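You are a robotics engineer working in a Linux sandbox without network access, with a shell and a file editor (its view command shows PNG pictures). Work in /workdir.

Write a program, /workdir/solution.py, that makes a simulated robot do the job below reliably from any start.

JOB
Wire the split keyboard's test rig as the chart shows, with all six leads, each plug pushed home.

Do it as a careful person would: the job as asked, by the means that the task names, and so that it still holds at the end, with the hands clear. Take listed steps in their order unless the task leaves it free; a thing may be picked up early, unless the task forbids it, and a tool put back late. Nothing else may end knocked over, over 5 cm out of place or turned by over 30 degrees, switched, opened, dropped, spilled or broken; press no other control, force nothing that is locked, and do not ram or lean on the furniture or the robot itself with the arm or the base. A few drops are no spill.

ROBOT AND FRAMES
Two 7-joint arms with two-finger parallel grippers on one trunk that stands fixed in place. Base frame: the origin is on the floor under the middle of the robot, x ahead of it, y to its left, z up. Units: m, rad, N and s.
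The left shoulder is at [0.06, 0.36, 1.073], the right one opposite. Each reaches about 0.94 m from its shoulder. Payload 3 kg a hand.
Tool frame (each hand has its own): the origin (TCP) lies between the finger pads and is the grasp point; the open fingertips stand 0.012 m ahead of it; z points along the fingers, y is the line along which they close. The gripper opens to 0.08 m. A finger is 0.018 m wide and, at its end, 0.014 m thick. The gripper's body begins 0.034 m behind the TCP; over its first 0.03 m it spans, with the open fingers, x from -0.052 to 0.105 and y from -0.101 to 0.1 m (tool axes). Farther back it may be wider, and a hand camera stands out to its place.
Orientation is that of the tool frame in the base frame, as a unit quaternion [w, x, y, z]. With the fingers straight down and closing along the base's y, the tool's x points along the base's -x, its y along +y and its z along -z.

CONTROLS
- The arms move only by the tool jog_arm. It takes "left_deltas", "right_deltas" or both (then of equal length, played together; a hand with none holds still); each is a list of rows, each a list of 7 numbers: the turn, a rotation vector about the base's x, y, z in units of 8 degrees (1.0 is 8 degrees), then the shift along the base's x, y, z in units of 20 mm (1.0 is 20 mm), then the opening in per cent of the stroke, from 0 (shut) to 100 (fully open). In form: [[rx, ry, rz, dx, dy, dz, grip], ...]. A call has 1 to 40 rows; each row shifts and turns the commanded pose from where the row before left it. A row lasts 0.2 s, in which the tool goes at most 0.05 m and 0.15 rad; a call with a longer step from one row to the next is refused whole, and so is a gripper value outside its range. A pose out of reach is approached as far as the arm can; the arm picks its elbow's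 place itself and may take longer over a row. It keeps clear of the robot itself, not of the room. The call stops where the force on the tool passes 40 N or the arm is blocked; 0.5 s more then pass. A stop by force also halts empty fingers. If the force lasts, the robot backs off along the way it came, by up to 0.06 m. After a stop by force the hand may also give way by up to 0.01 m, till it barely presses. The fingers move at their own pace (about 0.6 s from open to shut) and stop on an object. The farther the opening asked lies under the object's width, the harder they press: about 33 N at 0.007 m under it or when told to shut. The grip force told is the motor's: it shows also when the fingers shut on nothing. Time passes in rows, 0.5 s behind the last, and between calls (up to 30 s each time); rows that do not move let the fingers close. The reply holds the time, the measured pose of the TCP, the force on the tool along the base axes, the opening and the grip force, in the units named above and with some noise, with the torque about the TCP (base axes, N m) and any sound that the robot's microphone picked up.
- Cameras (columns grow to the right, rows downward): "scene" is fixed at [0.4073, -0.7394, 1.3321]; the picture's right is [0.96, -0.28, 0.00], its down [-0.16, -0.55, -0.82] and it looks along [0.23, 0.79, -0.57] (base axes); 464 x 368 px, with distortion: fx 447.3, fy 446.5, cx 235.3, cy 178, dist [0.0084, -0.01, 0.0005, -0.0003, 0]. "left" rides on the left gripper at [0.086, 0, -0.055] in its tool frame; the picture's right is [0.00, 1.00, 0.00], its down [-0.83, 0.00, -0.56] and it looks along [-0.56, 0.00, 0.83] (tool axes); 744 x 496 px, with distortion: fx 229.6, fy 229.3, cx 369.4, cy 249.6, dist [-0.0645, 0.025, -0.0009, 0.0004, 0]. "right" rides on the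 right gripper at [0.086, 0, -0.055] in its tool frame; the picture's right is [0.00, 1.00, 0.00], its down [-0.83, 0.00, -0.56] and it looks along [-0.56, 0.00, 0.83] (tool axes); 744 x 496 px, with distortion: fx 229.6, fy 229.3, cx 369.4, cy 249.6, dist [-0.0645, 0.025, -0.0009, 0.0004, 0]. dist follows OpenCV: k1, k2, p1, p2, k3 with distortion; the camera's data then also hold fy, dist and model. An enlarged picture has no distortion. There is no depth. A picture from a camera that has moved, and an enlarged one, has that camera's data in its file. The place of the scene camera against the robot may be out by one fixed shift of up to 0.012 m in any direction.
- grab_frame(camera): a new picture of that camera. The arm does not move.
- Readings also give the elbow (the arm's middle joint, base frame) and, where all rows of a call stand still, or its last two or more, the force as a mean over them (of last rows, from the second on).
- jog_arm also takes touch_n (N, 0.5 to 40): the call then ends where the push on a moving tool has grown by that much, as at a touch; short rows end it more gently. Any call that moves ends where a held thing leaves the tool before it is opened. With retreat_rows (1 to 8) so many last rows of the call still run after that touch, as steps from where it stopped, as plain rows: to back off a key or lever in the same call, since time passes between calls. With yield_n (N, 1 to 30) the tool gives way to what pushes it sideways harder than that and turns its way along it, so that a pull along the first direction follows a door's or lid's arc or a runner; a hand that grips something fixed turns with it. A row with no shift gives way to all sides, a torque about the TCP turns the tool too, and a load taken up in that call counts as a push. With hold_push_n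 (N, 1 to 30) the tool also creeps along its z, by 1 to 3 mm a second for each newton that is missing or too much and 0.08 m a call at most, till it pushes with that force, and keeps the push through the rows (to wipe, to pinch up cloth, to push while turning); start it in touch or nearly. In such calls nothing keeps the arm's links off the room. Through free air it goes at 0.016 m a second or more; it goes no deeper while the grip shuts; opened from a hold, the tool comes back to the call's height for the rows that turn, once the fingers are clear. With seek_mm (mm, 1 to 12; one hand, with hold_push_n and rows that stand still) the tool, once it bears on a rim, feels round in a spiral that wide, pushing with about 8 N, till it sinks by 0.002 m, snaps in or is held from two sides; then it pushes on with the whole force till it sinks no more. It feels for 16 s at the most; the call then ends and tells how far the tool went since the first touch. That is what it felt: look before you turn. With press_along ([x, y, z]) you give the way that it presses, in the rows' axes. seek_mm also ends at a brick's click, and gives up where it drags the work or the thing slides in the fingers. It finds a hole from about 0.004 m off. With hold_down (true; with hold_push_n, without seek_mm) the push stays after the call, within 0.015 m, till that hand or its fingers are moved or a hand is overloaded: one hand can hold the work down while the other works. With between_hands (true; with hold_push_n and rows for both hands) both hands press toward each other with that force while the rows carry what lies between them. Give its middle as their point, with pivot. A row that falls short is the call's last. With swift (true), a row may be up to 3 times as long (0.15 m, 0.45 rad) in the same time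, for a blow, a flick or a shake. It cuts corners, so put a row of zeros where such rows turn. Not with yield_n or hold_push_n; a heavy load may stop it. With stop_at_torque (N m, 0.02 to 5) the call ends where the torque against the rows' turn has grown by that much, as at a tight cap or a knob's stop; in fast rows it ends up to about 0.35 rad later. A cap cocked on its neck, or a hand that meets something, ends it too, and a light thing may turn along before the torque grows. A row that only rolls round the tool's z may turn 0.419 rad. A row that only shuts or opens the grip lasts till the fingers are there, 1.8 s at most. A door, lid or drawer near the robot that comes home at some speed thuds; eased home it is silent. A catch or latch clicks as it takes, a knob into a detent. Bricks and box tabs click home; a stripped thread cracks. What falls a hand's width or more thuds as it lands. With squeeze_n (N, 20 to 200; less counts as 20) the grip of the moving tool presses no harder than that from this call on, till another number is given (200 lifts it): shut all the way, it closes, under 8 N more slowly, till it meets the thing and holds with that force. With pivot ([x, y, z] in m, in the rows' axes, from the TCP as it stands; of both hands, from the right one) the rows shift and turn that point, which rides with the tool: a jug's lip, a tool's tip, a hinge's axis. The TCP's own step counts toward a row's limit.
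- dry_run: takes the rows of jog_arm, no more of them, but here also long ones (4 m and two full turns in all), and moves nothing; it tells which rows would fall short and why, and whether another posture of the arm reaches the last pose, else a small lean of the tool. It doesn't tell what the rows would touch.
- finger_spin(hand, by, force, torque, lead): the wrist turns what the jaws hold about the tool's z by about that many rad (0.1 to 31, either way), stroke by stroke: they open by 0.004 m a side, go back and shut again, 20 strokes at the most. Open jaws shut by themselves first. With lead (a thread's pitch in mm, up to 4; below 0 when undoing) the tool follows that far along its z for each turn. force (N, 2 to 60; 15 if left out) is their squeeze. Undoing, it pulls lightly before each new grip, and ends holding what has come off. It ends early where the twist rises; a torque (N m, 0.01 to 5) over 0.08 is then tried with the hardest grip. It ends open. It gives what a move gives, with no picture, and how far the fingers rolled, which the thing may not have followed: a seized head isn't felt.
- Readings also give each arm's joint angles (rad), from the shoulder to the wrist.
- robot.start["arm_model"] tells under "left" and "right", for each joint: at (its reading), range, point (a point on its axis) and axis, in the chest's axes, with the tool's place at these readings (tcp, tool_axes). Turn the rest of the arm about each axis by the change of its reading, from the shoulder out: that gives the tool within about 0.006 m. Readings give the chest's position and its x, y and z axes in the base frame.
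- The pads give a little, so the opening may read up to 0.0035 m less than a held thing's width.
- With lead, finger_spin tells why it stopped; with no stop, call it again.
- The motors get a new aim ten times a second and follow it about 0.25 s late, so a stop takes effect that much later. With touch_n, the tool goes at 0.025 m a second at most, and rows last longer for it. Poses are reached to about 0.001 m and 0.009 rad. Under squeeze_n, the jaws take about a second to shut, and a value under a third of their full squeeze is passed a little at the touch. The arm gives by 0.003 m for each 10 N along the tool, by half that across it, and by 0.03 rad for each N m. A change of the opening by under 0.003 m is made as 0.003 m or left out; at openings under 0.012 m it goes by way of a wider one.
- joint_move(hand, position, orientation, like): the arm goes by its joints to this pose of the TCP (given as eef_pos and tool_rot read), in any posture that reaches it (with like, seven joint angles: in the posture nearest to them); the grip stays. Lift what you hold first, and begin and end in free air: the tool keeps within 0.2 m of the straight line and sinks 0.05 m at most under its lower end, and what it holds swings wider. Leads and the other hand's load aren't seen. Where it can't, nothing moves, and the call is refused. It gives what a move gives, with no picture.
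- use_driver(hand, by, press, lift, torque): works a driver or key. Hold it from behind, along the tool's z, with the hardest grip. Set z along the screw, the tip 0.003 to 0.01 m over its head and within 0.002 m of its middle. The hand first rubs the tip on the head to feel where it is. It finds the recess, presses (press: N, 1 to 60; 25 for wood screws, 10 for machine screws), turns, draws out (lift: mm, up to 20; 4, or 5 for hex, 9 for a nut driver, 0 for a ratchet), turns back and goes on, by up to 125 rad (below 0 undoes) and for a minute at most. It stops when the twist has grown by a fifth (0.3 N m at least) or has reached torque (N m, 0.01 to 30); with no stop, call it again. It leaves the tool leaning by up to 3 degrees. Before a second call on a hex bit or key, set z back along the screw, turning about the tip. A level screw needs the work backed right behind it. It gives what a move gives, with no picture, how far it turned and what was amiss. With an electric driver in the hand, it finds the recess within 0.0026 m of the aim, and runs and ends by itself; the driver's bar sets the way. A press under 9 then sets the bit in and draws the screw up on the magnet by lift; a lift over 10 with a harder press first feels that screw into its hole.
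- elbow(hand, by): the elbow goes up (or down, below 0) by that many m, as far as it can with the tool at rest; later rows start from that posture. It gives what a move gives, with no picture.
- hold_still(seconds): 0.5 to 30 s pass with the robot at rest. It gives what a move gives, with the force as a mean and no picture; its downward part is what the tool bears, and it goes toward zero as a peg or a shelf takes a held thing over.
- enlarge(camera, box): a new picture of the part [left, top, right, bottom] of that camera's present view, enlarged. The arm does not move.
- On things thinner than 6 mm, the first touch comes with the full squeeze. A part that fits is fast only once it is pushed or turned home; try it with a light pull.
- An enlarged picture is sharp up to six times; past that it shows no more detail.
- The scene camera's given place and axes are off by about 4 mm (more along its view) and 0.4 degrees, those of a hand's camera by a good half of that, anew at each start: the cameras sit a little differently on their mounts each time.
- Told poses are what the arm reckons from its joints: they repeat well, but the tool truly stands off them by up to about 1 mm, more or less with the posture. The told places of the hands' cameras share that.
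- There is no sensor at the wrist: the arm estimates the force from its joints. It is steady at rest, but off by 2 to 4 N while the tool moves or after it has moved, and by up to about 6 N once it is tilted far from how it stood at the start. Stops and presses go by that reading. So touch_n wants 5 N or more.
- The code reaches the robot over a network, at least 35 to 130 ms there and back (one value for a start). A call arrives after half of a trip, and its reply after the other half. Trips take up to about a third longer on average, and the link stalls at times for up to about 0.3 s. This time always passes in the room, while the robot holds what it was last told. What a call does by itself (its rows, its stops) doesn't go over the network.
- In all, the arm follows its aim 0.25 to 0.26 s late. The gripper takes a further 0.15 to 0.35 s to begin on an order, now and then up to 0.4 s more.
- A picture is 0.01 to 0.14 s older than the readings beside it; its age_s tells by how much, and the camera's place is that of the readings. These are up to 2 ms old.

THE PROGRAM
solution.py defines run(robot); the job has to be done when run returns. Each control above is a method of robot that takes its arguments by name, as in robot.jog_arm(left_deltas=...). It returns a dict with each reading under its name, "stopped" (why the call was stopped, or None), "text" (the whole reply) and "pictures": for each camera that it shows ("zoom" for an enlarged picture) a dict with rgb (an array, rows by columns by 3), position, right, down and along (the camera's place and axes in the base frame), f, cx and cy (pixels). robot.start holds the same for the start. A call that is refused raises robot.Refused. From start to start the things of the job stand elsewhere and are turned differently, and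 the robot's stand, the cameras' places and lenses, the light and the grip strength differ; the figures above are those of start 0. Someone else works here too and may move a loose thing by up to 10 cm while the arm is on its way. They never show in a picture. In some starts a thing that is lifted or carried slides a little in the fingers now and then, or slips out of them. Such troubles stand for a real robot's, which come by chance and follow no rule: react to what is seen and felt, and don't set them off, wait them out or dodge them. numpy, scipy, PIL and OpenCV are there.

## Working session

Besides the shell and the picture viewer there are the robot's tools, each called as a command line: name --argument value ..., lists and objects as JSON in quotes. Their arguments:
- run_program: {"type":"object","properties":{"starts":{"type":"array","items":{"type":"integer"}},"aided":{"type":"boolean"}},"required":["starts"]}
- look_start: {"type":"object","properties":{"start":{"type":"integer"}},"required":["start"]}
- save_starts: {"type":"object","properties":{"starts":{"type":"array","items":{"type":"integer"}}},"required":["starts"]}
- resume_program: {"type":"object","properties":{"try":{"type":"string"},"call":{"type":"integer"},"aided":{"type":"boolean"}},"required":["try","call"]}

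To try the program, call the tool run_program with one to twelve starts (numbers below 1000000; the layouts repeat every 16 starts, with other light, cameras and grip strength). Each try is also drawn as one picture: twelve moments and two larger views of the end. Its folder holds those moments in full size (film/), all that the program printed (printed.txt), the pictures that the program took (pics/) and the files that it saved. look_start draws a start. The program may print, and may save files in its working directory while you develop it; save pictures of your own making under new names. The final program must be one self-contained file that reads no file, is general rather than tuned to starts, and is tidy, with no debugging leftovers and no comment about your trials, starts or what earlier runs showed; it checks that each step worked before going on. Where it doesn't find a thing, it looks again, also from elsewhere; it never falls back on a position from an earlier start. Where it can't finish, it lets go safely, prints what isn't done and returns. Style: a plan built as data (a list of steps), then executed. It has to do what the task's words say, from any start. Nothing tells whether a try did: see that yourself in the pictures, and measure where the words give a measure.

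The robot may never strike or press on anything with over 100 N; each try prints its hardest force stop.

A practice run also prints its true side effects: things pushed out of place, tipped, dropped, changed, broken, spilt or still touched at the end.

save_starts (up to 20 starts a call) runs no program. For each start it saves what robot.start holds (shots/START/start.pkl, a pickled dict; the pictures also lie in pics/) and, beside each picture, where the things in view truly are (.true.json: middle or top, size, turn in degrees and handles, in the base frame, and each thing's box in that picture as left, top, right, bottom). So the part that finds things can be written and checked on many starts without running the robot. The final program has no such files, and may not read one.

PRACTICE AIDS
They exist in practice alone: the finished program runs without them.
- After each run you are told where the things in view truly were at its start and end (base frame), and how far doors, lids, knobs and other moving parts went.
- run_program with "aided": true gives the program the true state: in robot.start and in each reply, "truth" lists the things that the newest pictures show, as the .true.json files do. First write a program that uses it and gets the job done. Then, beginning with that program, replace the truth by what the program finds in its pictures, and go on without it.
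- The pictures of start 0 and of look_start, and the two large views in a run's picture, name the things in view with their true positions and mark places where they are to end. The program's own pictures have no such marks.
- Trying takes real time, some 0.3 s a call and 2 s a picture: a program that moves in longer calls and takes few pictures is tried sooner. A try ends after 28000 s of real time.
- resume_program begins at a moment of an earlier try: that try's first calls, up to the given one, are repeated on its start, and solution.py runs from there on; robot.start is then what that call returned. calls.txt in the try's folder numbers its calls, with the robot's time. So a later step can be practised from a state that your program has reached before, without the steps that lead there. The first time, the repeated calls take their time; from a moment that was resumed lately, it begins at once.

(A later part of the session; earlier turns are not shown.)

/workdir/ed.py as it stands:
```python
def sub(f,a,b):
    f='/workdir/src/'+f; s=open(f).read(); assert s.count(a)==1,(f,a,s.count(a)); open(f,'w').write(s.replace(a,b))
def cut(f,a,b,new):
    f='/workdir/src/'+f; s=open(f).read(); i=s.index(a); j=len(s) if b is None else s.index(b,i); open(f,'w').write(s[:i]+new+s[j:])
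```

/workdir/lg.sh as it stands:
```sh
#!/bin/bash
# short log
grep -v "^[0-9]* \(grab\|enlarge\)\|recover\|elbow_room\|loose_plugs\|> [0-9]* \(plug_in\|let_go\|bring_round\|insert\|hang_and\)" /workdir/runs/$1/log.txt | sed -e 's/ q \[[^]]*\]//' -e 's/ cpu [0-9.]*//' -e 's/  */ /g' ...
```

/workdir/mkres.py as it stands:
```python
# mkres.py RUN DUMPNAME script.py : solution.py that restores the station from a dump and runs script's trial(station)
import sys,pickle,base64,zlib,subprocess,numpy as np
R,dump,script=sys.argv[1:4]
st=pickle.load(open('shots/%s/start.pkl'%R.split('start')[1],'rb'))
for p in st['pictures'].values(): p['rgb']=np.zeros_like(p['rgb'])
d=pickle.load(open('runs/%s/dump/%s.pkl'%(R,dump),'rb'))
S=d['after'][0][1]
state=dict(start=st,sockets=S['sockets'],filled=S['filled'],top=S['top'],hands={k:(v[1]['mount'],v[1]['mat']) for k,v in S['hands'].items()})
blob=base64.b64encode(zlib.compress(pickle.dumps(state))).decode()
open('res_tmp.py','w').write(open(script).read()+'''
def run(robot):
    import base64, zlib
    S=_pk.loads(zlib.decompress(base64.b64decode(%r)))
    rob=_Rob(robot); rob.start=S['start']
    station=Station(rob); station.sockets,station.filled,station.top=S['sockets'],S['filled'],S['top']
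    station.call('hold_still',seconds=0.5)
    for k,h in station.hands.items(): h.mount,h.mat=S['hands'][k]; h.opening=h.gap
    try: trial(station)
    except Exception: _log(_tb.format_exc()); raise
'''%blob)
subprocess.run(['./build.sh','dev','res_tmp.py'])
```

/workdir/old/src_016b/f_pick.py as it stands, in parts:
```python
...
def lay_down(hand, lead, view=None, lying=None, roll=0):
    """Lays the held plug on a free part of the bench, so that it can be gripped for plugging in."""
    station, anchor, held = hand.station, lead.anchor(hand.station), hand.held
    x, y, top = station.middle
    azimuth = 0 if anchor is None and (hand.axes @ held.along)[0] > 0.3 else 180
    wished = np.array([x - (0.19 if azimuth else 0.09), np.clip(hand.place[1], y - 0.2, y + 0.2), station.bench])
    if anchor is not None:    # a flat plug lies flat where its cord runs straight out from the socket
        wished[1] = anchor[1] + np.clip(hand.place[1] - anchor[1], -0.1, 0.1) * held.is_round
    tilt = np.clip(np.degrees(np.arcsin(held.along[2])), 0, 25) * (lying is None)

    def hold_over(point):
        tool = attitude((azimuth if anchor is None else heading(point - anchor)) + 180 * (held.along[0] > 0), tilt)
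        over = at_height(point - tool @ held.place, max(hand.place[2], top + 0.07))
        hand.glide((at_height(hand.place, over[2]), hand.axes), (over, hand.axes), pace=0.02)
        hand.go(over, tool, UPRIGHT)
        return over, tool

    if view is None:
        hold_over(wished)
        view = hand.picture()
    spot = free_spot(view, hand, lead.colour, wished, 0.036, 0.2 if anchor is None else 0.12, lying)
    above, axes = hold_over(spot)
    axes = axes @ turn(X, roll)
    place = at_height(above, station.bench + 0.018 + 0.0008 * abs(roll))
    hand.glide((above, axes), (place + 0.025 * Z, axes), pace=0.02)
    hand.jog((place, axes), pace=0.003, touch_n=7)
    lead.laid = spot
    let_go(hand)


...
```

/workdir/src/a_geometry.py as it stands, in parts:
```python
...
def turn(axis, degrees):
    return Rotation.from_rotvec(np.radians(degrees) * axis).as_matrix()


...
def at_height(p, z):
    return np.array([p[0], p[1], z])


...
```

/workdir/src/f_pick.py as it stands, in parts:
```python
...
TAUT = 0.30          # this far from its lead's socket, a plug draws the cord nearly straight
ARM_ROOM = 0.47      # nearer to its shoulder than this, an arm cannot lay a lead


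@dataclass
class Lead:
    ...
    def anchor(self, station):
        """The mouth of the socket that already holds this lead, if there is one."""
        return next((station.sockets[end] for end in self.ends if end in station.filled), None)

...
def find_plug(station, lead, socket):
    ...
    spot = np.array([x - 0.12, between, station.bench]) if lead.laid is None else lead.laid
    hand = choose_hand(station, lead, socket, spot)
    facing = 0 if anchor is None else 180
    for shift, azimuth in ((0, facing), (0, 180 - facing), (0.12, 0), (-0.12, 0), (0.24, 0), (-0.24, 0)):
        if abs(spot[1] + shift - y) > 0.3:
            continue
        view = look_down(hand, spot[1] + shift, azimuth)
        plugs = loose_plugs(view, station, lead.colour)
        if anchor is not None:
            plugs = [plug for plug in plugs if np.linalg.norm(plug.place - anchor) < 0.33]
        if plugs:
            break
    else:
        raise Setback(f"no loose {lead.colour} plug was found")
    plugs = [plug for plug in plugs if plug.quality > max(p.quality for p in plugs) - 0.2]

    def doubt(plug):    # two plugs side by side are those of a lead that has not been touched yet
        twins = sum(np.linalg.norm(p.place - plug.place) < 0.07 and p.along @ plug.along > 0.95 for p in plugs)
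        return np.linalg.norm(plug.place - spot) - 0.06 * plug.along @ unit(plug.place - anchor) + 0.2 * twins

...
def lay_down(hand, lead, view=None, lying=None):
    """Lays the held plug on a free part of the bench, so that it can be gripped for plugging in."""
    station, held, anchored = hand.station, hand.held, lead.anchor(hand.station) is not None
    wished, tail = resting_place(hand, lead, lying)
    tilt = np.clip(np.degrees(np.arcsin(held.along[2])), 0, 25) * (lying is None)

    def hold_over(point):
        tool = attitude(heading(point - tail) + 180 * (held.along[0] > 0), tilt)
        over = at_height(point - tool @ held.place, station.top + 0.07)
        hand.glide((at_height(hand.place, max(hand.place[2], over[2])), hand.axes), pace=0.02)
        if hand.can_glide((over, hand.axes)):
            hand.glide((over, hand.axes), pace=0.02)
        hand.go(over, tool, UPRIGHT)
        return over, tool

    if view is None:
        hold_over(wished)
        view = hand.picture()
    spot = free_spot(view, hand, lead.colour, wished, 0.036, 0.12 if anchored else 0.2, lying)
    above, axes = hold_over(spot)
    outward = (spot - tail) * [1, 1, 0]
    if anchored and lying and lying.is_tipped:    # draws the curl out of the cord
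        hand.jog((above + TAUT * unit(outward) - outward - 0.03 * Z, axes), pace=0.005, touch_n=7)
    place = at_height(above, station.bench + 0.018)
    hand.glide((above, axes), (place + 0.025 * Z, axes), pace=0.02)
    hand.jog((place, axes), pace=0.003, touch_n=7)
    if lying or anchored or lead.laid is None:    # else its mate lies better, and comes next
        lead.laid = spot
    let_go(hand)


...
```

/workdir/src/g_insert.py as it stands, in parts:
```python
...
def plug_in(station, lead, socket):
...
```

```bash
cd /workdir && cat src/g_insert.py src/h_plan.py
```

```text
# ---------------------------------------------------------------- carrying and plugging in

APPROACHES = (    # the pin's ways to the socket, as (ahead, up); the low ones plough aside a cord that crosses it
    ((0, 0.016), (0, 0.004)),
    ((-0.04, 0.007), (-0.012, 0.003), (0.014, 0.003), (0, 0.003)),
    ((-0.04, 0.05), (0.015, 0.05), (0.015, 0.003), (-0.014, 0.003), (0, 0.003)),
    ((-0.04, 0.05), (0.012, 0.05), (0.012, 0.003), (-0.055, 0.003), (-0.055, 0.05), (0, 0.05), (0, 0.004)))


def upright_attitude(hand, socket):
    """The hand's attitude and joint angles for setting the held plug in the socket."""
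    tool, joints, strain = plugging_attitude(hand, hand.held, socket)
    if np.isinf(strain):
        raise Setback("the plug sits too crooked for its socket")
    return tool, joints


def hang_and_lay(hand, lead, socket):
    """Lifts the whole lead free and lays its other plug down again, pointing away from the socket."""
    station, axes, mouth = hand.station, hand.axes, hand.station.sockets[socket]
    aside = (0.13 if hand.held.is_round else -0.02) * lead.onward(station, socket)
    wished = np.array([station.middle[0] - 0.2, mouth[1] + aside, station.bench])
    above = at_height(wished, station.bench + 0.42)
    hand.glide((hand.place + 0.03 * Z, axes), pace=0.012)
    way_up = (at_height(0.5 * (hand.place + above), station.bench + 0.2), axes), (above, axes)
    if hand.can_glide(*way_up):
        hand.glide(*way_up, pace=(0.022, 0.03))
    else:
        hand.glide((hand.place + 0.1 * Z, axes), pace=0.022)
        hand.swing(above, attitude(180, 10), TURNED_BACK)
    lead.laid = landing = free_spot(hand.picture(), hand, lead.colour, wished, 0.055, 0.12)
    tool = upright_attitude(hand, socket)[0]
    away = unit((mouth - landing) * [1, 1, 0])
    above = at_height(landing - 0.045 * X - 0.02 * away, above[2])
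    roomy = above - Y * SIDE[hand.name] * max(SIDE[hand.name] * above[1] - 0.17, 0)    # the wrist turns over here,
    roomy[0] = max(roomy[0], wished[0] - 0.01)                                         # well above the bench
    hand.swing(roomy, attitude(180, 10), TURNED_BACK)
    hand.swing(roomy - 0.02 * Z, tool, WRIST_OVER)
    hand.glide(*[(at_height(above + ahead * away, station.bench + height), tool)
                 for ahead, height in ((0, 0.40), (0, 0.33), (0.05, 0.27), (0.14, 0.15))], pace=0.015)


def bring_round(hand, socket):
    """Lifts a plug whose lead is already plugged in at its other end, and sets it upright."""
    station = hand.station
    place = np.array([station.middle[0] - 0.12, hand.place[1], station.top + 0.1])
    hand.glide((hand.place + 0.03 * Z, hand.axes), (place, hand.axes), pace=(0.012, 0.022))
    tool, joints = upright_attitude(hand, socket)
    if hand.axes[0, 0] < 0.7:
        hand.swing(place, attitude(180, 10), TURNED_BACK)
    hand.swing(place, tool, [joints])


def sight_held(hand):
    """Measures how the plug sits between the fingers now."""
    view = hand.picture(hand.place + hand.axes @ hand.held.place, 0.025)
    plug = measure_held(view, hand.held, hand.place, hand.axes)
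    if plug.quality < 0.3:
        raise Setback("the plug was not made out between the fingers")
    hand.held = plug


def rings_in_sight(view, station, socket, size):
    """The empty sockets of that socket's box that the view shows within the size of it, as name: place."""
    known, seen = station.sockets[socket], {}
    for colour, names in SOCKETS.items():
        for likeness, centre in find_rings(view, colour, known - size, known + size, known[2], size / 130):
            name = min(names, key=lambda n: np.linalg.norm(station.sockets[n] - centre))
            expected = np.linalg.norm(station.sockets[name] - centre) < 0.002
            if (expected or likeness > 0.82) and box_of(name) == box_of(socket) and name not in station.filled:
                seen.setdefault(name, centre)
    return seen


def follow_box(station, seen):
    """If the sockets were seen elsewhere than they were known to be, their whole box has been moved."""
    old, new = np.array([station.sockets[name] for name in seen]), np.array(list(seen.values()))
    if abs(new - old).max() > 0.002:
        before, after = old - old.mean(0), new - new.mean(0)
        spin = turn(Z, np.degrees(np.arctan2(np.cross(before, after)[:, 2].sum(), (before * after).sum())))
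        for name in station.sockets:
            if box_of(name) == box_of(next(iter(seen))):
                station.sockets[name] = new.mean(0) + spin @ (station.sockets[name] - old.mean(0))


def sight_box(hand, socket):
    """Checks that the socket's box is where it was. Says whether any of its sockets could be seen."""
    station = hand.station
    for size in (0.065, 0.14):
        seen = rings_in_sight(hand.picture(station.sockets[socket], size), station, socket, size)
        if seen:
            follow_box(station, seen)
            return True
    return False


def take_aim(hand, lead, socket):
    """Measures the held plug and the socket from just before it. Returns the pose in which they touch."""
    station, onward = hand.station, lead.onward(hand.station, socket)
    for look, (back, aside) in enumerate(((0.05, 0.018), (0.06, -0.018), (0.08, 0.035))):    # to see past the cord
        tool = upright_attitude(hand, socket)[0]
        hover = station.sockets[socket] + [-back, onward * aside, 0.025] - tool @ hand.held.tip
        height = np.clip(hand.place[2], hover[2], hover[2] + 0.06)
        hand.glide((at_height(hover, height), tool), (hover, tool), pace=0.02)
        if look == 0:
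            sight_held(hand)
        if sight_box(hand, socket):
            break
    tool = upright_attitude(hand, socket)[0]
    return station.sockets[socket] - tool @ hand.held.tip, tool


def feel_for_hole(hand, touch, reach):
    """Lets the pin feel round on the socket's rim, by up to the reach (mm). Says whether it went in."""
    station = hand.station
    ended = station.call("jog_arm", hold_push_n=10, seek_mm=reach, press_along=[0, 0, -1],
                         **{f"{hand.name}_deltas": [[0] * 7] * 3})
    went = re.search(r"first touch: \[.*, (.*?)\]", station.readings["text"])
    sank = "sank" in (ended or "") or (went and float(went[1]) < -0.003)
    return bool(sank or "snap" in station.heard or touch[2] - hand.place[2] > 0.005)


def push(hand, upright, force, lowest):
    """Pushes down with that force, keeping the plug upright and nudging it so that it cannot wedge.
    Says whether it dropped with a snap and stayed down: a trapped cord stops it, and lifts it again."""
    station, ahead = hand.station, unit(hand.axes[:, 2] * [1, 1, 0])
    down = -Z - 0.2 * unit((hand.place - hand.shoulder) * [1, 1, 0])    # aimed plumb, the arm pushes outward too
    before = np.inf if "snap" in station.heard else hand.place[2]
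    hand.jog((hand.place + 0.015 * down, hand.axes), pace=0.001, touch_n=7)
    aim, idle, step, nudges = hand.place, hand.force[2], 0.006 * down, [0.002, 0.002, -0.006, -0.002]
    for _ in range(20):
        if "snap" in station.heard or hand.place[2] < lowest:
            break
        aim, before = aim + step, hand.place[2]
        if hand.jog((hand.place + step, hand.axes), pace=0.003):
            aim = hand.place
            break
        lean, missing = (upright - hand.place) @ ahead, force - (hand.force[2] - idle)
        if abs(lean) > 0.0025:
            step = np.clip(lean, -0.003, 0.003) * ahead
        elif missing > 1.5:
            step = min(missing / 2000, 0.0025) * down
        elif nudges:
            step = nudges.pop(0) * ahead
        else:
            break
    deepest, pressed = hand.place[2], hand.force[2] - idle > 5
    hand.jog((2 * hand.place - aim, hand.axes), pace=0.006)    # takes the strain off
    snapped = "snap" in station.heard
    station.heard.discard("snap")
    sprang_back = pressed and hand.place[2] > deepest + 0.0008
    return snapped and hand.place[2] < before - 0.0007 and not sprang_back


def regrip(hand, place, shape):
    """Lets the plug stand in its socket by itself, and shuts the fingers on it again from that place."""
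    hand.held = None
    hand.jog(opening=2 * shape.wide + 0.008)
    hand.glide((place, hand.axes), pace=0.004)
    hand.jog(opening=0)


def seat(hand, socket, touch):
    """Pushes the plug home by its body, then by its shoulder, where the fingers cannot slip. Says whether it is home;
    if it is not, the fingers hold its body afresh."""
    mouth, shape = hand.station.sockets[socket], hand.held.shape
    hold = nominal_hold(hand.held.colour, np.degrees(np.arccos(-hand.axes[2, 2])))
    if push(hand, touch, 19, touch[2] - shape.pin - 0.002):
        return True
    neck = mouth + (shape.body + 0.009) * Z - hand.axes @ [-0.009, 0, 0.010]
    regrip(hand, neck, shape)
    if push(hand, neck, 30, neck[2] - 0.013):
        return True
    regrip(hand, mouth + (0.005 - shape.pin) * Z - hand.axes @ hold.tip, shape)
    if hand.gap < shape.wide:
        raise Setback("the plug fell out of the socket")
    hand.hold(hold)
    return False


def insert(hand, lead, socket):
    """Aims the plug at the socket by sight, feels it into the hole and pushes it home."""
    for attempt, approach in enumerate(2 * APPROACHES):
        touch, tool = take_aim(hand, lead, socket)
        way = [(touch + [ahead, 0, up], tool) for ahead, up in approach]
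        if attempt and not hand.can_glide(*way):
            continue
        hand.station.heard.discard("snap")
        hand.glide(*way, pace=[0.01] + [0.004] * (len(way) - 1))
        if feel_for_hole(hand, touch, 3 if attempt < 2 else 5) and seat(hand, socket, touch):
            hand.station.filled.add(socket)
            return
        hand.glide((at_height(hand.place, touch[2] + 0.022), hand.axes), pace=0.006)
    raise Setback("the plug did not go home")


def inspect(station):
    """If a plug was heard to pop out, looks which sockets have lost theirs."""
    if "pop" not in station.heard:
        return
    for box, name in (("left", "left"), ("tester", "left"), ("right", "right")):
        hand, centre, views = take_turn(station, name), station.row(box).mean(0), []
        for aside in (0.05, -0.05):
            hand.go(centre + [-0.16, SIDE[name] * aside, 0.12], attitude(0, 25), UPRIGHT, STROKE)
            views.append(hand.picture(centre + [0.01, 0, 0.02], 0.075))
        for colour, sockets in SOCKETS.items():
            for socket in [name for name in sockets if box_of(name) == box]:
                seen = [is_plugged(view, colour, station.sockets[socket]) for view in views]
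                if not (all(seen) if colour == "white" else any(seen)):
                    station.filled.discard(socket)
    station.heard.discard("pop")


def plug_in(station, lead, socket):
    inspect(station)
    if socket in station.filled:
        return
    hand = pick_up(station, lead, socket)
    if lead.anchor(station) is None:
        hang_and_lay(hand, lead, socket)
    else:
        bring_round(hand, socket)
    insert(hand, lead, socket)
    let_go(hand)
# ---------------------------------------------------------------- the plan

CHART = (("red", "tester POWER L", "left POWER"),       # the back row first, while it can be reached
         ("red", "tester POWER R", "right POWER"),
         ("white", "tester USB", "left USB"),
         ("yellow", "tester SCAN L", "left SCAN"),
         ("yellow", "tester SCAN R", "right SCAN"),
         ("blue", "left LINK", "right LINK"))

Step = namedtuple("Step", "title action arguments vital", defaults=((), False))


def clear_hands(station):
    for hand in station.hands.values():
        park(hand)


def make_plan():
    """Each lead is gone over twice, and then all once more; a step that finds its plug in place does nothing."""
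    leads = [Lead(colour, tuple(ends)) for colour, *ends in CHART]
    pairs = [[Step(f"plug the {lead.colour} lead into {end}", plug_in, (lead, end)) for end in lead.ends]
             for lead in leads]
    return [Step("find the rig", survey, vital=True),
            *[step for pair in pairs for step in 2 * pair],
            *[step for pair in pairs for step in pair],
            Step("inspect the wiring", inspect),
            Step("clear the hands", clear_hands)]


def recover(station, step):
    """After a setback: lays down what is held and brings the hands up."""
    for hand in station.hands.values():
        if hand.held:
            with suppress(Setback):
                lay_down(hand, step.arguments[0])
        if hand.opening < 0.005 or hand.place[2] < station.top + 0.055:
            with suppress(Setback):
                let_go(hand)


def carry_out(station, step, attempts=3):
    for _ in range(attempts):
        try:
            step.action(station, *step.arguments)
            return True
        except Setback as setback:
            print(f"{step.title}: {setback}")
            recover(station, step)
    return False


def run(robot):
    station = Station(robot)
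    for step in make_plan():
        if not carry_out(station, step) and step.vital:
            break
    missing = [f"{colour} lead into {end}" for colour, *ends in CHART for end in ends if end not in station.filled]
    print("Not done: " + "; ".join(missing) if missing else "All six leads are plugged in.")
```

```bash
cd /workdir && cat mk5.sh r5.sh x5.py build.sh
```

```text
#!/bin/bash
python - "$1" <<'Q'
import sys
open('x5b.py','w').write(open('x5.py').read().replace('%s',sys.argv[1],1))
Q
python mkres.py $2 $3 x5b.py
#!/bin/bash
./lg.sh "$(ls runs | tail -1)" 0 900 | grep "ROLL\|examine\|limit\|pop\|!!\|Error" | sed -e 's/examine \[.*\] ->/examine/' | cut -c1-150
VARIANTS = %s
def trial(station):
    lead = Lead('white', ('tester USB', 'left USB')); lead.laid = None
    x, y, _ = station.middle
    lead.laid = np.array([x - 0.2, y, station.bench])
    for kind, amount in VARIANTS + [('end', 0)]:
        guess, bench_view = find_plug(station, lead, 'left USB')
        hand = choose_hand(station, lead, 'left USB', guess.place)
        plug, view = examine(hand, guess)
        lead.laid = plug.place
        _log('  !! ROLL', plug.roll, 'next', kind, amount)
        if kind == 'end' or abs(plug.roll) < 38: break
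        if not grip_for_shifting(hand, plug, view): continue
        p, A, al = hand.place, hand.axes, unit(plug.along * [1, 1, 0])
        if kind == 'roll':
            B = turn(al, amount) @ A; q = at_height(p, station.bench + 0.02)
            hand.glide((p + 0.02 * Z, A), (q + 0.01 * Z, B), (q, B), pace=0.005)
            let_go(hand)
        if kind == 'twist':
            B = turn(al, amount) @ A; up = p + 0.14 * Z
            hand.glide((up, A), pace=0.02)
            hand.jog((up, B)); hand.jog((up, A)); hand.glide((p + 0.02 * Z, A), pace=0.02); hand.jog((p + 0.002 * Z, A), pace=0.003, touch_n=7)
            let_go(hand)
        if kind == 'swing':
            az, d, roll = amount
            anchor = lead.anchor(station); out = turn(Z, az) @ -X
            spot = at_height(anchor + d * out, station.bench); held = hand.held
            tool = attitude(heading(out) + 180 * (held.along[0] > 0), 0)
            over = at_height(spot - tool @ held.place, station.top + 0.07)
            hand.glide((at_height(p, over[2]), A), pace=0.02)
            hand.go(over, tool, UPRIGHT)
            B = turn(out, roll) @ tool
            q = at_height(over, station.bench + 0.018 + 0.002 * (roll != 0))
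            hand.glide((q + 0.025 * Z, B), pace=0.02); hand.jog((q, B), pace=0.003, touch_n=7)
            let_go(hand); lead.laid = spot
        if kind == 'taut':
            az, d, far, high = amount
            anchor = lead.anchor(station); out = turn(Z, az) @ -X
            spot = at_height(anchor + d * out, station.bench); held = hand.held
            tool = attitude(heading(out) + 180 * (held.along[0] > 0), 0)
            over = at_height(spot - tool @ held.place, station.top + 0.07)
            hand.glide((at_height(p, over[2]), A), pace=0.02)
            hand.go(over, tool, UPRIGHT)
            if far: hand.glide((at_height(over + (far - d) * out, station.bench + high), tool), (over, tool), pace=0.015)
            q = at_height(over, station.bench + 0.018)
            hand.glide((q + 0.025 * Z, tool), pace=0.02); hand.jog((q, tool), pace=0.003, touch_n=7)
            let_go(hand); lead.laid = spot
        if kind == 'lay':
            az, d, head, tw = amount
            anchor = lead.anchor(station); out = turn(Z, az) @ -X
            spot = at_height(anchor + d * out, station.bench); held = hand.held
            hand.glide((at_height(p, station.top + 0.07), A), pace=0.02)
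            for h in (0, head):
                tool = attitude(heading(out) + h + 180 * (held.along[0] > 0), 0)
                over = at_height(spot - tool @ held.place, station.top + 0.07)
                hand.go(over, tool, UPRIGHT)
            if tw: hand.jog((over + 0.03 * Z, turn(tool @ held.along, tw) @ tool)); hand.jog((over, tool))
            q = at_height(over, station.bench + 0.018)
            hand.glide((q + 0.025 * Z, tool), pace=0.02); hand.jog((q, tool), pace=0.003, touch_n=7)
            let_go(hand); lead.laid = spot
#!/bin/bash
# build.sh [dev] [extra file]
cd /workdir
python - "$@" <<'P'
import sys,glob
s='\n\n\n'.join(open(f).read().strip('\n') for f in sorted(glob.glob('src/[a-h]_*.py')))+'\n'
if len(sys.argv)>1:
    s+=open('devwrap.py').read()
    for f in sys.argv[2:]: s+='\n'+open(f).read()
compile(s,'solution.py','exec'); open('solution.py','w').write(s); print(len(s.split('\n')),'lines')
P
```

```bash
cd /workdir && cat mkres.py devwrap.py && cat src/d_arm.py
```

```text
# mkres.py RUN DUMPNAME script.py : solution.py that restores the station from a dump and runs script's trial(station)
import sys,pickle,base64,zlib,subprocess,numpy as np
R,dump,script=sys.argv[1:4]
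st=pickle.load(open('shots/%s/start.pkl'%R.split('start')[1],'rb'))
for p in st['pictures'].values(): p['rgb']=np.zeros_like(p['rgb'])
d=pickle.load(open('runs/%s/dump/%s.pkl'%(R,dump),'rb'))
S=d['after'][0][1]
state=dict(start=st,sockets=S['sockets'],filled=S['filled'],top=S['top'],hands={k:(v[1]['mount'],v[1]['mat']) for k,v in S['hands'].items()})
blob=base64.b64encode(zlib.compress(pickle.dumps(state))).decode()
open('res_tmp.py','w').write(open(script).read()+'''
def run(robot):
    import base64, zlib
    S=_pk.loads(zlib.decompress(base64.b64decode(%r)))
    rob=_Rob(robot); rob.start=S['start']
    station=Station(rob); station.sockets,station.filled,station.top=S['sockets'],S['filled'],S['top']
    station.call('hold_still',seconds=0.5)
    for k,h in station.hands.items(): h.mount,h.mat=S['hands'][k]; h.opening=h.gap
    try: trial(station)
    except Exception: _log(_tb.format_exc()); raise
'''%blob)
subprocess.run(['./build.sh','dev','res_tmp.py'])


# ================= dev only
import pickle as _pk, copy as _cp, time as _tm, traceback as _tb, os as _os
np.set_printoptions(precision=4, suppress=True, linewidth=200)
_LOG = open('log.txt', 'w'); _N = [0, 0.0]
def _log(*a): print(*a, file=_LOG, flush=True)
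def _slim(o):
    if isinstance(o, View): o = _cp.copy(o); o.maps = {}; return ('View', dict(o.__dict__))
    if isinstance(o, Plug): return ('Plug', dict(o.__dict__))
    if isinstance(o, Hand): return ('Hand', dict(name=o.name, readings={k: v for k, v in o.station.readings.items() if k not in ('pictures',)}, held=_slim(o.held), mount=o.mount, mat=o.mat))
    if isinstance(o, Station): return ('Station', {k: _slim(v) for k, v in o.__dict__.items() if k not in ('robot', 'readings')})
    if isinstance(o, Lead): return dict(o.__dict__)
    if isinstance(o, (list, tuple)): return [_slim(x) for x in o]
    if isinstance(o, dict): return {k: _slim(v) for k, v in o.items()}
    return o
def _show(o):
    if isinstance(o, Plug):
        e = Rotation.from_matrix(o.axes).as_euler('ZYX', degrees=True)
        return '<%s %s az%.0f p%.1f r%.0f q%.2f>' % (o.colour, o.place, *e, o.quality)
    if isinstance(o, Hand): return o.name + (' held(%s ang %.1f q%.2f)' % (o.held.place * 1000, np.degrees(np.arctan2(-o.held.along[0], o.held.along[2])), o.held.quality) if o.held else '')
    if isinstance(o, (View, Station)): return '.'
    if isinstance(o, Lead): return o.colour
    if isinstance(o, (list, tuple)): return '[' + ' '.join(_show(x) for x in o) + ']'
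    if isinstance(o, np.ndarray) and o.ndim > 1: return 'M'
    if isinstance(o, float): return '%.4f' % o
    return str(o)[:200]
_OBS = [False]; _VIEWS = []; _TRUTH = [None]
_os.makedirs('dump', exist_ok=True)
def _watch(name, dump=False):
    if name not in globals(): return
    f = globals()[name]
    def g(*a, **k):
        if name == 'inspect' and 'pop' not in a[0].heard or name == 'plug_in' and a[2] in a[0].filled and 'pop' not in a[0].heard: return f(*a, **k)
        t = _tm.process_time(); n0 = len(_VIEWS); pre = _slim(a) if dump else None; r = None
        if name.startswith(('plug_in', 'recover', 'inspect', 'press')): _log('==', _N[0], name, _show(a))
        try:
            r = f(*a, **k); return r
        except Setback as e:
            _log('  !!', name, e); raise
        finally:
            _log('  >', _N[0], name, _show(a), '->', _show(r), 'cpu %.1f' % (_tm.process_time() - t))
            if dump: _pk.dump(dict(args=pre, after=_slim(a), result=_slim(r), views=_slim(_VIEWS[n0:]), truth=_TRUTH[0]), open('dump/%03d_%s.pkl' % (_N[0], name), 'wb'))
    globals()[name] = g
for _n in ('find_plug', 'examine', 'sight_held', 'sight_box', 'survey', 'free_spot', 'inspect'): _watch(_n, True)
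for _n in ('close_on', 'hang_and_lay', 'bring_round', 'insert', 'let_go', 'lay_down', 'plug_in', 'loose_plugs', 'elbow_room', 'recover', 'grip_for_shifting', 'grip_for_plugging', 'push', 'seat', 'feel_for_hole', 'regrip', 'is_plugged', 'resting_place', 'take_aim'): _watch(_n)
_cg = Hand.can_glide
def _cg2(self, *p):
    r = _cg(self, *p)
    if not r: _log('  > NOGLIDE', _N[0], self.name, [x[0] for x in p])
    return r
Hand.can_glide = _cg2
_pic = Hand.picture
def _pic2(self, *a, **k):
    v = _pic(self, *a, **k)
    for o in _VIEWS[:-6]: o.maps = {}
    _VIEWS.append(v); return v
Hand.picture = _pic2
class _Rob:
    def __init__(s, r): s._r = r; s.start = r.start; s.Refused = r.Refused
    def __getattr__(s, n):
        def f(**k):
            _N[0] += 1
            try: o = getattr(s._r, n)(**k)
            except s.Refused as e: _log(_N[0], n, 'REFUSED', e); raise
            if o.get('truth'): _TRUTH[0] = o['truth']
            if 'left_eef_pos' in o:
                h = k.get('hand') or ('left' if 'left_deltas' in k else 'right'); _N[1] = o['time_s']
                ex = [l for l in o['text'].split('\n') if 'heard' in l or 'first touch' in l]
                z = Rotation.from_quat(np.roll(o[h + '_tool_rot'], -1)).as_matrix()[:, 2]
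                if n != 'hold_still': _log(_N[0], 't%.0f' % o['time_s'], n[:5], h[0], len(k.get(h + '_deltas', ())), o[h + '_eef_pos'], 'z', z.round(2), 'gap', o[h + '_finger_gap'], 'F', o[h + '_wrist_force'], 'q', np.round(o[h + '_joint angles'], 2), 'STOP %s' % o['stopped'] if o['stopped'] else '', 'T%d' % k['touch_n'] if 'touch_n' in k else '', *ex)
                if _OBS[0] and _N[0] > 30 and n != 'hold_still' and o[h + '_finger_gap'] < 0.06:
                    other = 'left' if h == 'right' else 'right'
                    if abs(o[other + '_eef_pos'][1]) > 0.47:
                        pic = s._r.enlarge(camera=other, box=[190, 70, 560, 320])['pictures']['zoom']
                        _os.makedirs('obs', exist_ok=True); cv2.imwrite('obs/%03d.jpg' % _N[0], pic['rgb'][:, :, ::-1])
                if k.get('touch_n', 0) == 10:
                    c = s.start['pictures']['scene']; p = (np.array(o[h + '_eef_pos']) - c['position']) @ np.array([c[a] for a in ('right', 'down', 'along')]).T
                    u, v = int(c['cx'] + c['f'] * p[0] / p[2]), int(c['cy'] + c['f'] * p[1] / p[2])
                    pic = s._r.enlarge(camera='scene', box=[u - 35, v - 28, u + 35, v + 28])['pictures']['zoom']
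                    _os.makedirs('obs', exist_ok=True); cv2.imwrite('obs/%03d.jpg' % _N[0], pic['rgb'][:, :, ::-1])
            else: _log(_N[0], n, k.get('box', ''))
            return o
        return f
_run = run
def run(robot):
    try: _run(_Rob(robot))
    except Exception: _log(_tb.format_exc()); raise
# ---------------------------------------------------------------- arms

STROKE = 0.08
UPRIGHT = [np.array([0.3, 0.6, 0.0, 1.9, 0.0, 0.9, roll]) for roll in (1.2, -0.8, -2.8)]
TURNED_BACK = UPRIGHT[-1:]    # the hand's camera is on the side away from the robot
WRIST_OVER = [np.array([0.5 - 0.5 * swivel, 0.9, swivel, 1.7, -2.4, 0.6, -0.3]) for swivel in (0.0, -0.5, -1.0)]


class Setback(Exception):
    """Something did not work out; the step may be tried afresh."""


class Refusal(Setback):
    """The robot or the arm's model ruled a move out."""


def block(xs, ys, zs, spacing=0.012):
    ticks = [np.linspace(a, b, max(2, int(abs(b - a) / spacing) + 1)) for a, b in (xs, ys, zs)]
    points = np.stack(np.meshgrid(*ticks, indexing="ij"), -1).reshape(-1, 3)
    return points[np.any([np.isin(points[:, k], ends) for k, ends in enumerate((xs, ys, zs))], axis=0)]


HAND_BODY = np.concatenate([
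    block((-0.016, 0.016), (-0.100, 0.100), (-0.035, -0.045)),            # palm
    block((-0.024, 0.024), (-0.102, 0.102), (-0.055, -0.100), 0.02),
    block((-0.052, -0.029), (-0.018, 0.018), (-0.044, -0.082)),           # box opposite the camera
    [[x, 0, -0.044] for x in np.arange(-0.049, -0.03, 0.003)],
    [[x, y, z] for x, z in ((0.093, -0.050), (0.107, -0.069), (0.075, -0.059), (0.088, -0.082), (0.055, -0.075))
     for y in (-0.014, 0, 0.014)],                                        # camera
    *[CIRCLE[::2] * 0.044 + [0, 0, z] for z in (-0.111, -0.15)]])         # wrist


def finger_corners(gap):
    """Points on the two fingers in the tool frame, one array for each."""
    profile = (0.012, 0.014), (-0.007, 0.015), (-0.021, 0.020), (-0.035, 0.026)
    finger = np.array([[x, gap / 2 + share * thick, z]
                       for z, thick in profile for x in (-0.009, 0, 0.009) for share in (0, 0.5, 1)])
    return finger, finger * [1, -1, 1]


def box_distance(points, boxes):
    """For each set of points, how far it stays out of all boxes (low and high corners)."""
    points = points[..., None, :].astype(np.float32)
    return np.maximum(boxes[:, 0] - points, points - boxes[:, 1]).max(-1).min((-1, -2))


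class Kinematics:
    def __init__(self, start, hand):
        model = start["arm_model"][hand]
        chest, origin = np.array(start["chest axes"], float), np.array(start["chest position"], float)
        self.zero, self.range = np.array(model["at"], float), np.array(model["range"], float)
        self.points = np.array(model["point"]) @ chest + origin
        self.axes = unit(np.array(model["axis"]) @ chest)
        self.tcp = np.array(model["tcp"]) @ chest + origin
        self.tool = Rotation.from_matrix((np.array(model["tool_axes"]) @ chest).T).as_matrix()
        self.cross = np.cross(np.eye(3), self.axes[:, None])

    def forward(self, joints):
        """For rows of joint angles: the tool's places and axes, and the joints' points and axes."""
        spin, shift = np.tile(np.eye(3), (len(joints), 1, 1)), np.zeros((len(joints), 3))
        points, axes = [], []
        for k, angle in enumerate((joints - self.zero).T[:, :, None, None]):
            points.append(spin @ self.points[k] + shift)
            axes.append(spin @ self.axes[k])
            cross = self.cross[k]
            spin = spin @ (np.eye(3) + np.sin(angle) * cross + (1 - np.cos(angle)) * cross @ cross)
            shift = points[k] - spin @ self.points[k]
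        return spin @ self.tcp + shift, spin @ self.tool, np.stack(points, 1), np.stack(axes, 1)

    def inverse(self, places, tools, seeds):
        """Joint angles near the seeds for rows of poses, and a strain for each: infinite where out of reach."""
        joints, low, high = np.array(seeds, float), self.range[:, 0] + 0.06, self.range[:, 1] - 0.06
        low[3] = 0.6
        for n in range(45):
            place, tool, points, axes = self.forward(joints)
            error = np.c_[places - place, 0.3 * turn_between(tool, tools)]
            if n == 44 or (n > 15 and abs(error).max() < 2e-4):
                break
            ease = np.clip(np.minimum(joints - low, high - joints) / 0.3, 0.05, 1)
            jacobian = np.concatenate([np.cross(axes, place[:, None] - points), 0.3 * axes], 2).transpose(0, 2, 1)
            wish = (n < 15) * (0.1 * (seeds - joints) + 0.15 * (1 - ease) * np.sign(low + high - 2 * joints))
            weighted = (jacobian * ease[:, None]).transpose(0, 2, 1)
            rest = error[..., None] - jacobian @ wish[..., None]
            step = wish + (weighted @ np.linalg.solve(jacobian @ weighted + 3e-4 * np.eye(6), rest))[..., 0]
            joints = np.clip(joints + step / np.maximum(1, abs(step).max(1, keepdims=True) / 0.5), low, high)
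        tight = 1 - np.clip(np.minimum(joints - low, high - joints) / 0.4, 0, 1)
        strain = (tight ** 2).sum(1) + 0.15 * joints[:, 2] ** 2 + 0.5 * np.maximum(joints[:, 2], 0) ** 2
        return joints, np.where(abs(error).max(1) < 5e-4, strain, np.inf)

    def bulges(self, joints):
        """The middles of balls that wrap the wrist and the forearm."""
        place, tool, points, axes = self.forward(joints)
        wrist, elbow = points[:, 5], points[:, 3]
        return np.stack([place - 0.2 * tool[:, :, 2], wrist + 0.04 * axes[:, 5], wrist - 0.04 * axes[:, 5],
                         0.7 * wrist + 0.3 * elbow, 0.35 * wrist + 0.65 * elbow, elbow], 1)


class Hand:
    """One arm with its gripper and camera."""

    def __init__(self, station, name):
        self.station, self.name = station, name
        self.kinematics = Kinematics(station.readings, name)
        self.opening = self.gap
        self.mount, self.mat = np.zeros(6), None
        self.held = None    # the plug between the fingers, in the tool frame
        self.width = 0.0    # the gap that it left when it was gripped

    def reading(self, key):
        return np.array(self.station.readings[f"{self.name}_{key}"], float)

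    @property
    def place(self):
        return self.reading("eef_pos")

    @property
    def axes(self):
        return Rotation.from_quat(np.roll(self.reading("tool_rot"), -1)).as_matrix()

    @property
    def joints(self):
        return self.reading("joint angles")

    @property
    def force(self):
        return self.reading("wrist_force")

    @property
    def shoulder(self):
        return self.kinematics.points[1]

    @property
    def gap(self):
        return float(self.reading("finger_gap"))

    def clearance(self, places, tools, joints=None, gap=None):
        """For rows of poses, the room (m) that is left beyond a safe margin."""
        boxes, bench = self.station.obstacles(), self.station.bench
        fingers = np.concatenate(finger_corners(self.gap if gap is None else gap))
        body, fingers = (places[:, None] + part @ tools.transpose(0, 2, 1) for part in (HAND_BODY, fingers))
        room = [box_distance(body, boxes) - 0.0015, body[..., 2].min(1) - bench - 0.014,
                box_distance(fingers, boxes) - 0.001, fingers[..., 2].min(1) - bench + 0.004]
        if joints is not None:
            balls = self.kinematics.bulges(joints)
            room += [box_distance(balls, boxes) - 0.06, balls[..., 2].min(1) - bench - 0.07]
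        return np.min(room, axis=0)

    def postures(self, places, tools, seeds, gap=None):
        """For rows of poses, the easiest joint angles and their strain: infinite where there are none that clear."""
        count = len(seeds)
        places, tools = np.repeat(places, count, 0), np.repeat(tools, count, 0)
        joints, strain = self.kinematics.inverse(places, tools, np.tile(seeds, (len(places) // count, 1)))
        found = np.isfinite(strain)
        if found.any():
            strain[found] += np.where(self.clearance(places[found], tools[found], joints[found], gap) > 0, 0, np.inf)
        best = strain.reshape(-1, count).argmin(1) + np.arange(0, len(strain), count)
        return joints[best], strain[best]

    def jog(self, *poses, pace=0.04, opening=None, **options):
        """Straight moves through (place, axes) poses, at one pace (m a row) or one each. Returns what stopped them."""
        self.opening = self.opening if opening is None else opening
        grip, rows = float(np.clip(100 * self.opening / STROKE, 0, 100)), []
        place, axes = self.place, self.axes
        poses = poses or [(place, axes)]
        for (next_place, next_axes), step in zip(poses, np.resize(pace, len(poses))):
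            shift, spin = next_place - place, turn_between(axes, next_axes)
            count = int(max(np.linalg.norm(shift) / step, np.linalg.norm(spin) / 0.14)) + 1
            rows += [np.r_[spin / count / np.radians(8), shift / count / 0.02, grip].tolist()] * count
            place, axes = next_place, next_axes
        for first in range(0, len(rows), 40):
            stopped = self.station.call("jog_arm", **{f"{self.name}_deltas": rows[first:first + 40]}, **options)
            if stopped:
                return stopped
        return None

    def glide(self, *poses, **options):
        """A jog through free air that has to arrive."""
        stopped = self.jog(*poses, **options)
        if not stopped and np.linalg.norm(self.place - poses[-1][0]) > 0.004:    # a push leaves the aim off the tool
            stopped = self.jog(poses[-1], pace=0.01)
        self.confirm(stopped, poses[-1][0])

    def move_joints(self, place, axes, joints):
        """One joint move; says whether the robot accepted it."""
        try:
            stopped = self.station.call("joint_move", hand=self.name, position=place.tolist(), like=joints.tolist(),
                                        orientation=np.roll(Rotation.from_matrix(axes).as_quat(), 1).tolist())
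        except Refusal:
            return False
        self.confirm(stopped, place)
        return True

    def swing(self, place, axes, seeds):
        """A move by the joints: in two halves if it is refused whole, and higher up if the way is not clear."""
        start, start_axes = self.place, self.axes
        for rise in (0, 0.07, 0.15) if self.held else (0, 0.07, 0.15, 0.25):
            height = max(start[2], place[2]) + rise
            begin, end = (at_height(start, height), at_height(place, height)) if rise else (start, place)
            (first,), (first_strain,) = self.postures(begin[None], start_axes[None], [self.joints])
            (last,), (last_strain,) = self.postures(end[None], axes[None], seeds)
            if np.isinf(last_strain) or (rise and np.isinf(first_strain)):
                continue
            path = np.linspace(first if rise else self.joints, last, 17)[1:]
            places, tools = self.kinematics.forward(path)[:2]
            if self.clearance(places, tools, path).min() < 0.004:
                continue
            if rise:
                self.glide((begin, start_axes))
            if self.move_joints(end, axes, last) or \
                    self.move_joints(places[7], tools[7], path[7]) and self.move_joints(end, axes, last):
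                if rise:
                    self.glide((place, axes))
                return
            start, start_axes = self.place, self.axes
        raise Refusal(f"the {self.name} arm has no clear way")

    def straight_way(self, *poses, opening=None):
        """For straight moves through the poses: the last joint angles, and the greatest strain on the way."""
        shares, places, tools = np.linspace(0, 1, 9)[1:, None], [], []
        for (place, axes), (next_place, next_axes) in zip([(self.place, self.axes), *poses], poses):
            places.append(place + shares * (next_place - place))
            tools.append(Rotation.from_rotvec(shares * turn_between(axes, next_axes)).as_matrix() @ axes)
        joints, strain = self.postures(np.concatenate(places), np.concatenate(tools), [self.joints], opening)
        keeps_posture = abs(np.diff(np.r_[[self.joints], joints], axis=0)).max() < 0.4
        return joints[-1], strain.max() if keeps_posture else np.inf

    def can_glide(self, *poses):
        return np.isfinite(self.straight_way(*poses)[1])

    def go(self, place, axes, seeds, opening=None):
        """To a pose in free air: straight if the arm can keep its posture with ease, else by the joints."""
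        joints, strain = self.straight_way((place, axes), opening=opening)
        same_wrist = any((joints[4] > -1.2) == (seed[4] > -1.2) and abs(joints[6] - seed[6]) < 3 for seed in seeds)
        if strain < 1.0 and same_wrist:
            self.glide((place, axes), opening=opening)
            return
        self.swing(place, axes, seeds)
        if opening is not None and abs(opening - self.opening) > 0.001:
            self.jog(opening=opening)

    def hold(self, plug):
        self.held, self.width = plug, self.gap

    def confirm(self, stopped, place):
        if self.held and self.gap < 0.4 * self.width:
            self.held = None
            raise Setback("the plug slipped out of the fingers")
        if stopped or np.linalg.norm(self.place - place) > 0.01:
            raise Setback(f"the {self.name} arm fell short: {stopped}")

    def picture(self, around=None, size=0.045):
        """The camera's whole view, or an enlargement of what lies within the size of the point."""
        self.station.settle()
        if around is None:
            picture = self.station.ask("grab_frame", camera=self.name)["pictures"][self.name]
        else:
            lens = self.lens()
            uv = lens.project(around + size * np.r_[np.eye(3), -np.eye(3)])
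            limit = np.array(lens.rgb.shape[1::-1])
            low = np.clip(uv.min(0), 0, limit - 40)
            high = np.clip(uv.max(0), low + 40, limit)
            box = [int(v) for v in np.r_[low, high]]
            picture = self.station.ask("enlarge", camera=self.name, box=box)["pictures"]["zoom"]
        view = View(picture, self.name, self.axes, self.mount, self.mat)
        parts = [finger * [1.1, 1.04, 1] for finger in finger_corners(self.gap)]
        if self.held:
            parts.append(self.held.place + block((-0.013, 0.013), (-0.005, 0.005), (-0.004, 0.004)) @ self.held.axes.T)
        view.hidden = [self.place + part @ self.axes.T for part in parts]
        return view

    def lens(self):
        """The camera as it stands now, without a new picture."""
        start = self.station.robot.start
        picture = dict(start["pictures"][self.name])
        spin = self.axes @ Rotation.from_quat(np.roll(start[f"{self.name}_tool_rot"], -1)).as_matrix().T
        picture["position"] = self.place + spin @ (np.array(picture["position"]) - start[f"{self.name}_eef_pos"])
        picture.update({key: spin @ picture[key] for key in ("right", "down", "along")})
        return View(picture, self.name, self.axes, self.mount)


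class Station:
    """The robot, and what it knows of the bench and the rig."""

    def __init__(self, robot):
        self.robot, self.readings = robot, robot.start
        self.hands = {name: Hand(self, name) for name in HANDS}
        self.sockets = {}       # name: the middle of its mouth
        self.filled = set()     # the sockets that hold their plug
        self.mirages = []       # where something seemed to be a plug but could not be measured as one
        self.heard = set()      # the sounds that nobody has dealt with yet
        self.at_rest = True
        self.top = 0.78         # the height of the rig's boxes, until it is measured

    @property
    def bench(self):
        return self.top - 0.04

    @property
    def middle(self):
        return self.sockets["tester USB"]

    def ask(self, tool, **arguments):
        """Calls the robot and notes what it heard."""
        try:
            reply = getattr(self.robot, tool)(**arguments)
        except self.robot.Refused as refusal:
            raise Refusal(f"{tool} was refused: {refusal}") from refusal
        for line in reply["text"].splitlines():
            if "heard" in line:
                self.heard |= {sound for sound in ("snap", "pop") if sound in line}
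        return reply

    def call(self, tool, **arguments):
        """A call that brings new readings. Returns what stopped it."""
        self.readings, self.at_rest = self.ask(tool, **arguments), tool == "hold_still"
        return self.readings["stopped"]

    def settle(self):
        if not self.at_rest:
            self.call("hold_still", seconds=0.5)

    def row(self, socket):
        """The front-row sockets of the box that has this socket, from left to right."""
        return np.array([self.sockets[name] for name in FRONT_ROW if box_of(name) == box_of(socket)])

    def obstacles(self):
        """Boxes (low and high corners) around the rig, the plugs in it and the furniture beside it."""
        if not self.sockets:
            return np.array([[[0.3, -1, 0], [2, 1, self.top + 0.03]]], np.float32)
        x, y, top = self.middle
        boxes = [((x + 0.13, y - 0.3, 0), (2, 2, top + 0.24)),                  # the charts
                 ((x - 0.12, -2, 0), (2, y - 0.40, top + 0.20)),                # the cabinet
                 ((x, -2, 0), (2, y - 0.45, top + 0.35)),                       # what stands on it
                 ((x - 0.24, y + 0.315, 0), (x - 0.115, 2, top - 0.012)),       # the tray
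                 ((x - 0.24, y + 0.345, 0), (2, 2, top - 0.012))]               # its neighbours
        for name in ("left", "tester", "right"):
            row = self.row(name)
            low, high = row.min(0), row.max(0)
            boxes.append(((low[0] - 0.019, low[1] - 0.026, 0), (2, high[1] + 0.026, top)))
            if name != "tester":
                boxes.append(((low[0] + 0.03, low[1] - 0.01, 0), (2, high[1] + 0.01, top + 0.016)))
        boxes += [(self.sockets[name] - [0.007, 0.008, 0], self.sockets[name] + [0.007, 0.008, 0.04])
                  for name in self.filled]
        return np.array(boxes, np.float32)
```

```bash
cd /workdir && python - <<'E'
from ed import *
sub('f_pick.py','''ARM_ROOM = 0.47      # nearer to its shoulder than this, an arm cannot lay a lead
''','''ARM_ROOM = 0.47      # nearer to its shoulder than this, an arm cannot lay a lead
EDGE_LAYS = (        # for a plug that lies on its edge: its place from its lead's socket, and its skew to the cord
    (-0.22, 0, 0), (-0.175, 0.045, -80), (-0.22, -0.14, 0), (-0.16, -0.03, -60), (-0.22, 0.14, 0), (-0.175, -0.045, 80))
''')
sub('f_pick.py','''    if anchor is not None:
        aside = (0.14, 0, -0.14, 0)[lead.tippings % 4] if tipped else np.clip(here - anchor[1], -0.1, 0.1)
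        return np.array([x - (0.22 if tipped else 0.205), anchor[1] + aside, station.bench]), anchor
''','''    if anchor is not None and tipped:
        ahead, aside, skew = EDGE_LAYS[(lead.tippings - 1) % len(EDGE_LAYS)]
        wished = at_height(anchor + [ahead, aside, 0], station.bench)
        return wished, wished - turn(Z, skew) @ (wished - anchor) if skew else anchor
    if anchor is not None:
        return np.array([x - 0.205, np.clip(here, anchor[1] - 0.1, anchor[1] + 0.1), station.bench]), anchor
''')
sub('f_pick.py','''    if anchored and lying and lying.is_tipped:    # draws the curl out of the cord
''','''    if tail is anchor and lying and lying.is_tipped:    # draws the curl out of the cord
''')
sub('f_pick.py','''    station, held, anchored = hand.station, hand.held, lead.anchor(hand.station) is not None
    wished, tail''','''    station, held, anchor = hand.station, hand.held, lead.anchor(hand.station)
    wished, tail''')
sub('f_pick.py','0.12 if anchored else 0.2, lying)','0.2 if anchor is None else 0.12, lying)')
sub('f_pick.py','if lying or anchored or lead.laid is None:','if lying or anchor is not None or lead.laid is None:')
E
cat > x6.py <<'E'
def trial(station):
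    lead = Lead('white', ('tester USB', 'left USB')); lead.laid = None
    x, y, _ = station.middle
    lead.laid = np.array([x - 0.2, y, station.bench]); lead.tippings = 1
    plug_in(station, lead, 'left USB')
E
python mkres.py 035_start82 238_find_plug x6.py; awk 'length>120' src/*.py
```

```text
1603 lines
```

resume_program --try "035_start82" --call 235

```text
start 82: the program ran to its end; ended at 548 s after 52 calls; force stops 0; side effects: none; picture: runs/038_start82/film.png
truly, at the start (base frame, m): yellow scan lead middle [0.58, 0.218, 0.743]; yellow plug middle [0.686, 0.242, 0.745], turned -88.0 degrees; yellow plug middle [0.687, 0.2, 0.745], turned -88.0 degrees; red power lead middle [0.599, 0.111, 0.743]; red plug middle [0.703, 0.138, 0.746], turned -87.0 degrees; red plug middle [0.705, 0.096, 0.746], turned -87.0 degrees; blue link lead middle [0.597, 0.046, 0.743]; blue plug middle [0.704, 0.065, 0.745], turned -91.0 degrees; blue plug middle [0.703, 0.023, 0.745], turned -91.0 degrees; white usb lead middle [0.613, -0.085, 0.745]; white plug middle [0.705, -0.034, 0.744], turned -72.0 degrees; white plug middle [0.718, -0.075, 0.744], turned -72.0 degrees; red power lead middle [0.519, -0.074, 0.742]; red plug middle [0.625, -0.062, 0.746], turned -95.0 degrees; red plug middle [0.621, -0.103, 0.746], turned -95.0 degrees; yellow scan lead middle [0.557, -0.216, 0.743]
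truly, at the end (base frame, m): yellow scan lead middle [0.58, 0.218, 0.743]; yellow plug middle [0.686, 0.242, 0.745], turned -88.0 degrees; yellow plug middle [0.687, 0.2, 0.745], turned -88.0 degrees; red power lead middle [0.828, 0.121, 0.82]; red plug middle [0.833, 0.014, 0.793], turned 81.0 degrees; red plug middle [0.791, 0.212, 0.793], turned -3.0 degrees; blue link lead middle [0.596, 0.048, 0.743]; blue plug middle [0.704, 0.065, 0.745], turned -91.0 degrees; blue plug middle [0.702, 0.029, 0.746], turned -93.0 degrees; white usb lead middle [0.799, 0.075, 0.805]; white plug middle [0.791, -0.01, 0.795], turned 92.0 degrees; white plug middle [0.791, 0.13, 0.794], turned 90.0 degrees; red power lead middle [0.827, -0.14, 0.814]; red plug middle [0.791, -0.228, 0.793], turned -170.0 degrees; red plug middle [0.833, -0.034, 0.793], turned 102.0 degrees; yellow scan lead middle [0.557, -0.216, 0.743]
```

```bash
cd /workdir && ./lg.sh 038_start82 0 900 | grep "^  >\|!!" | cut -c1-200
```

```text
(no output)
```

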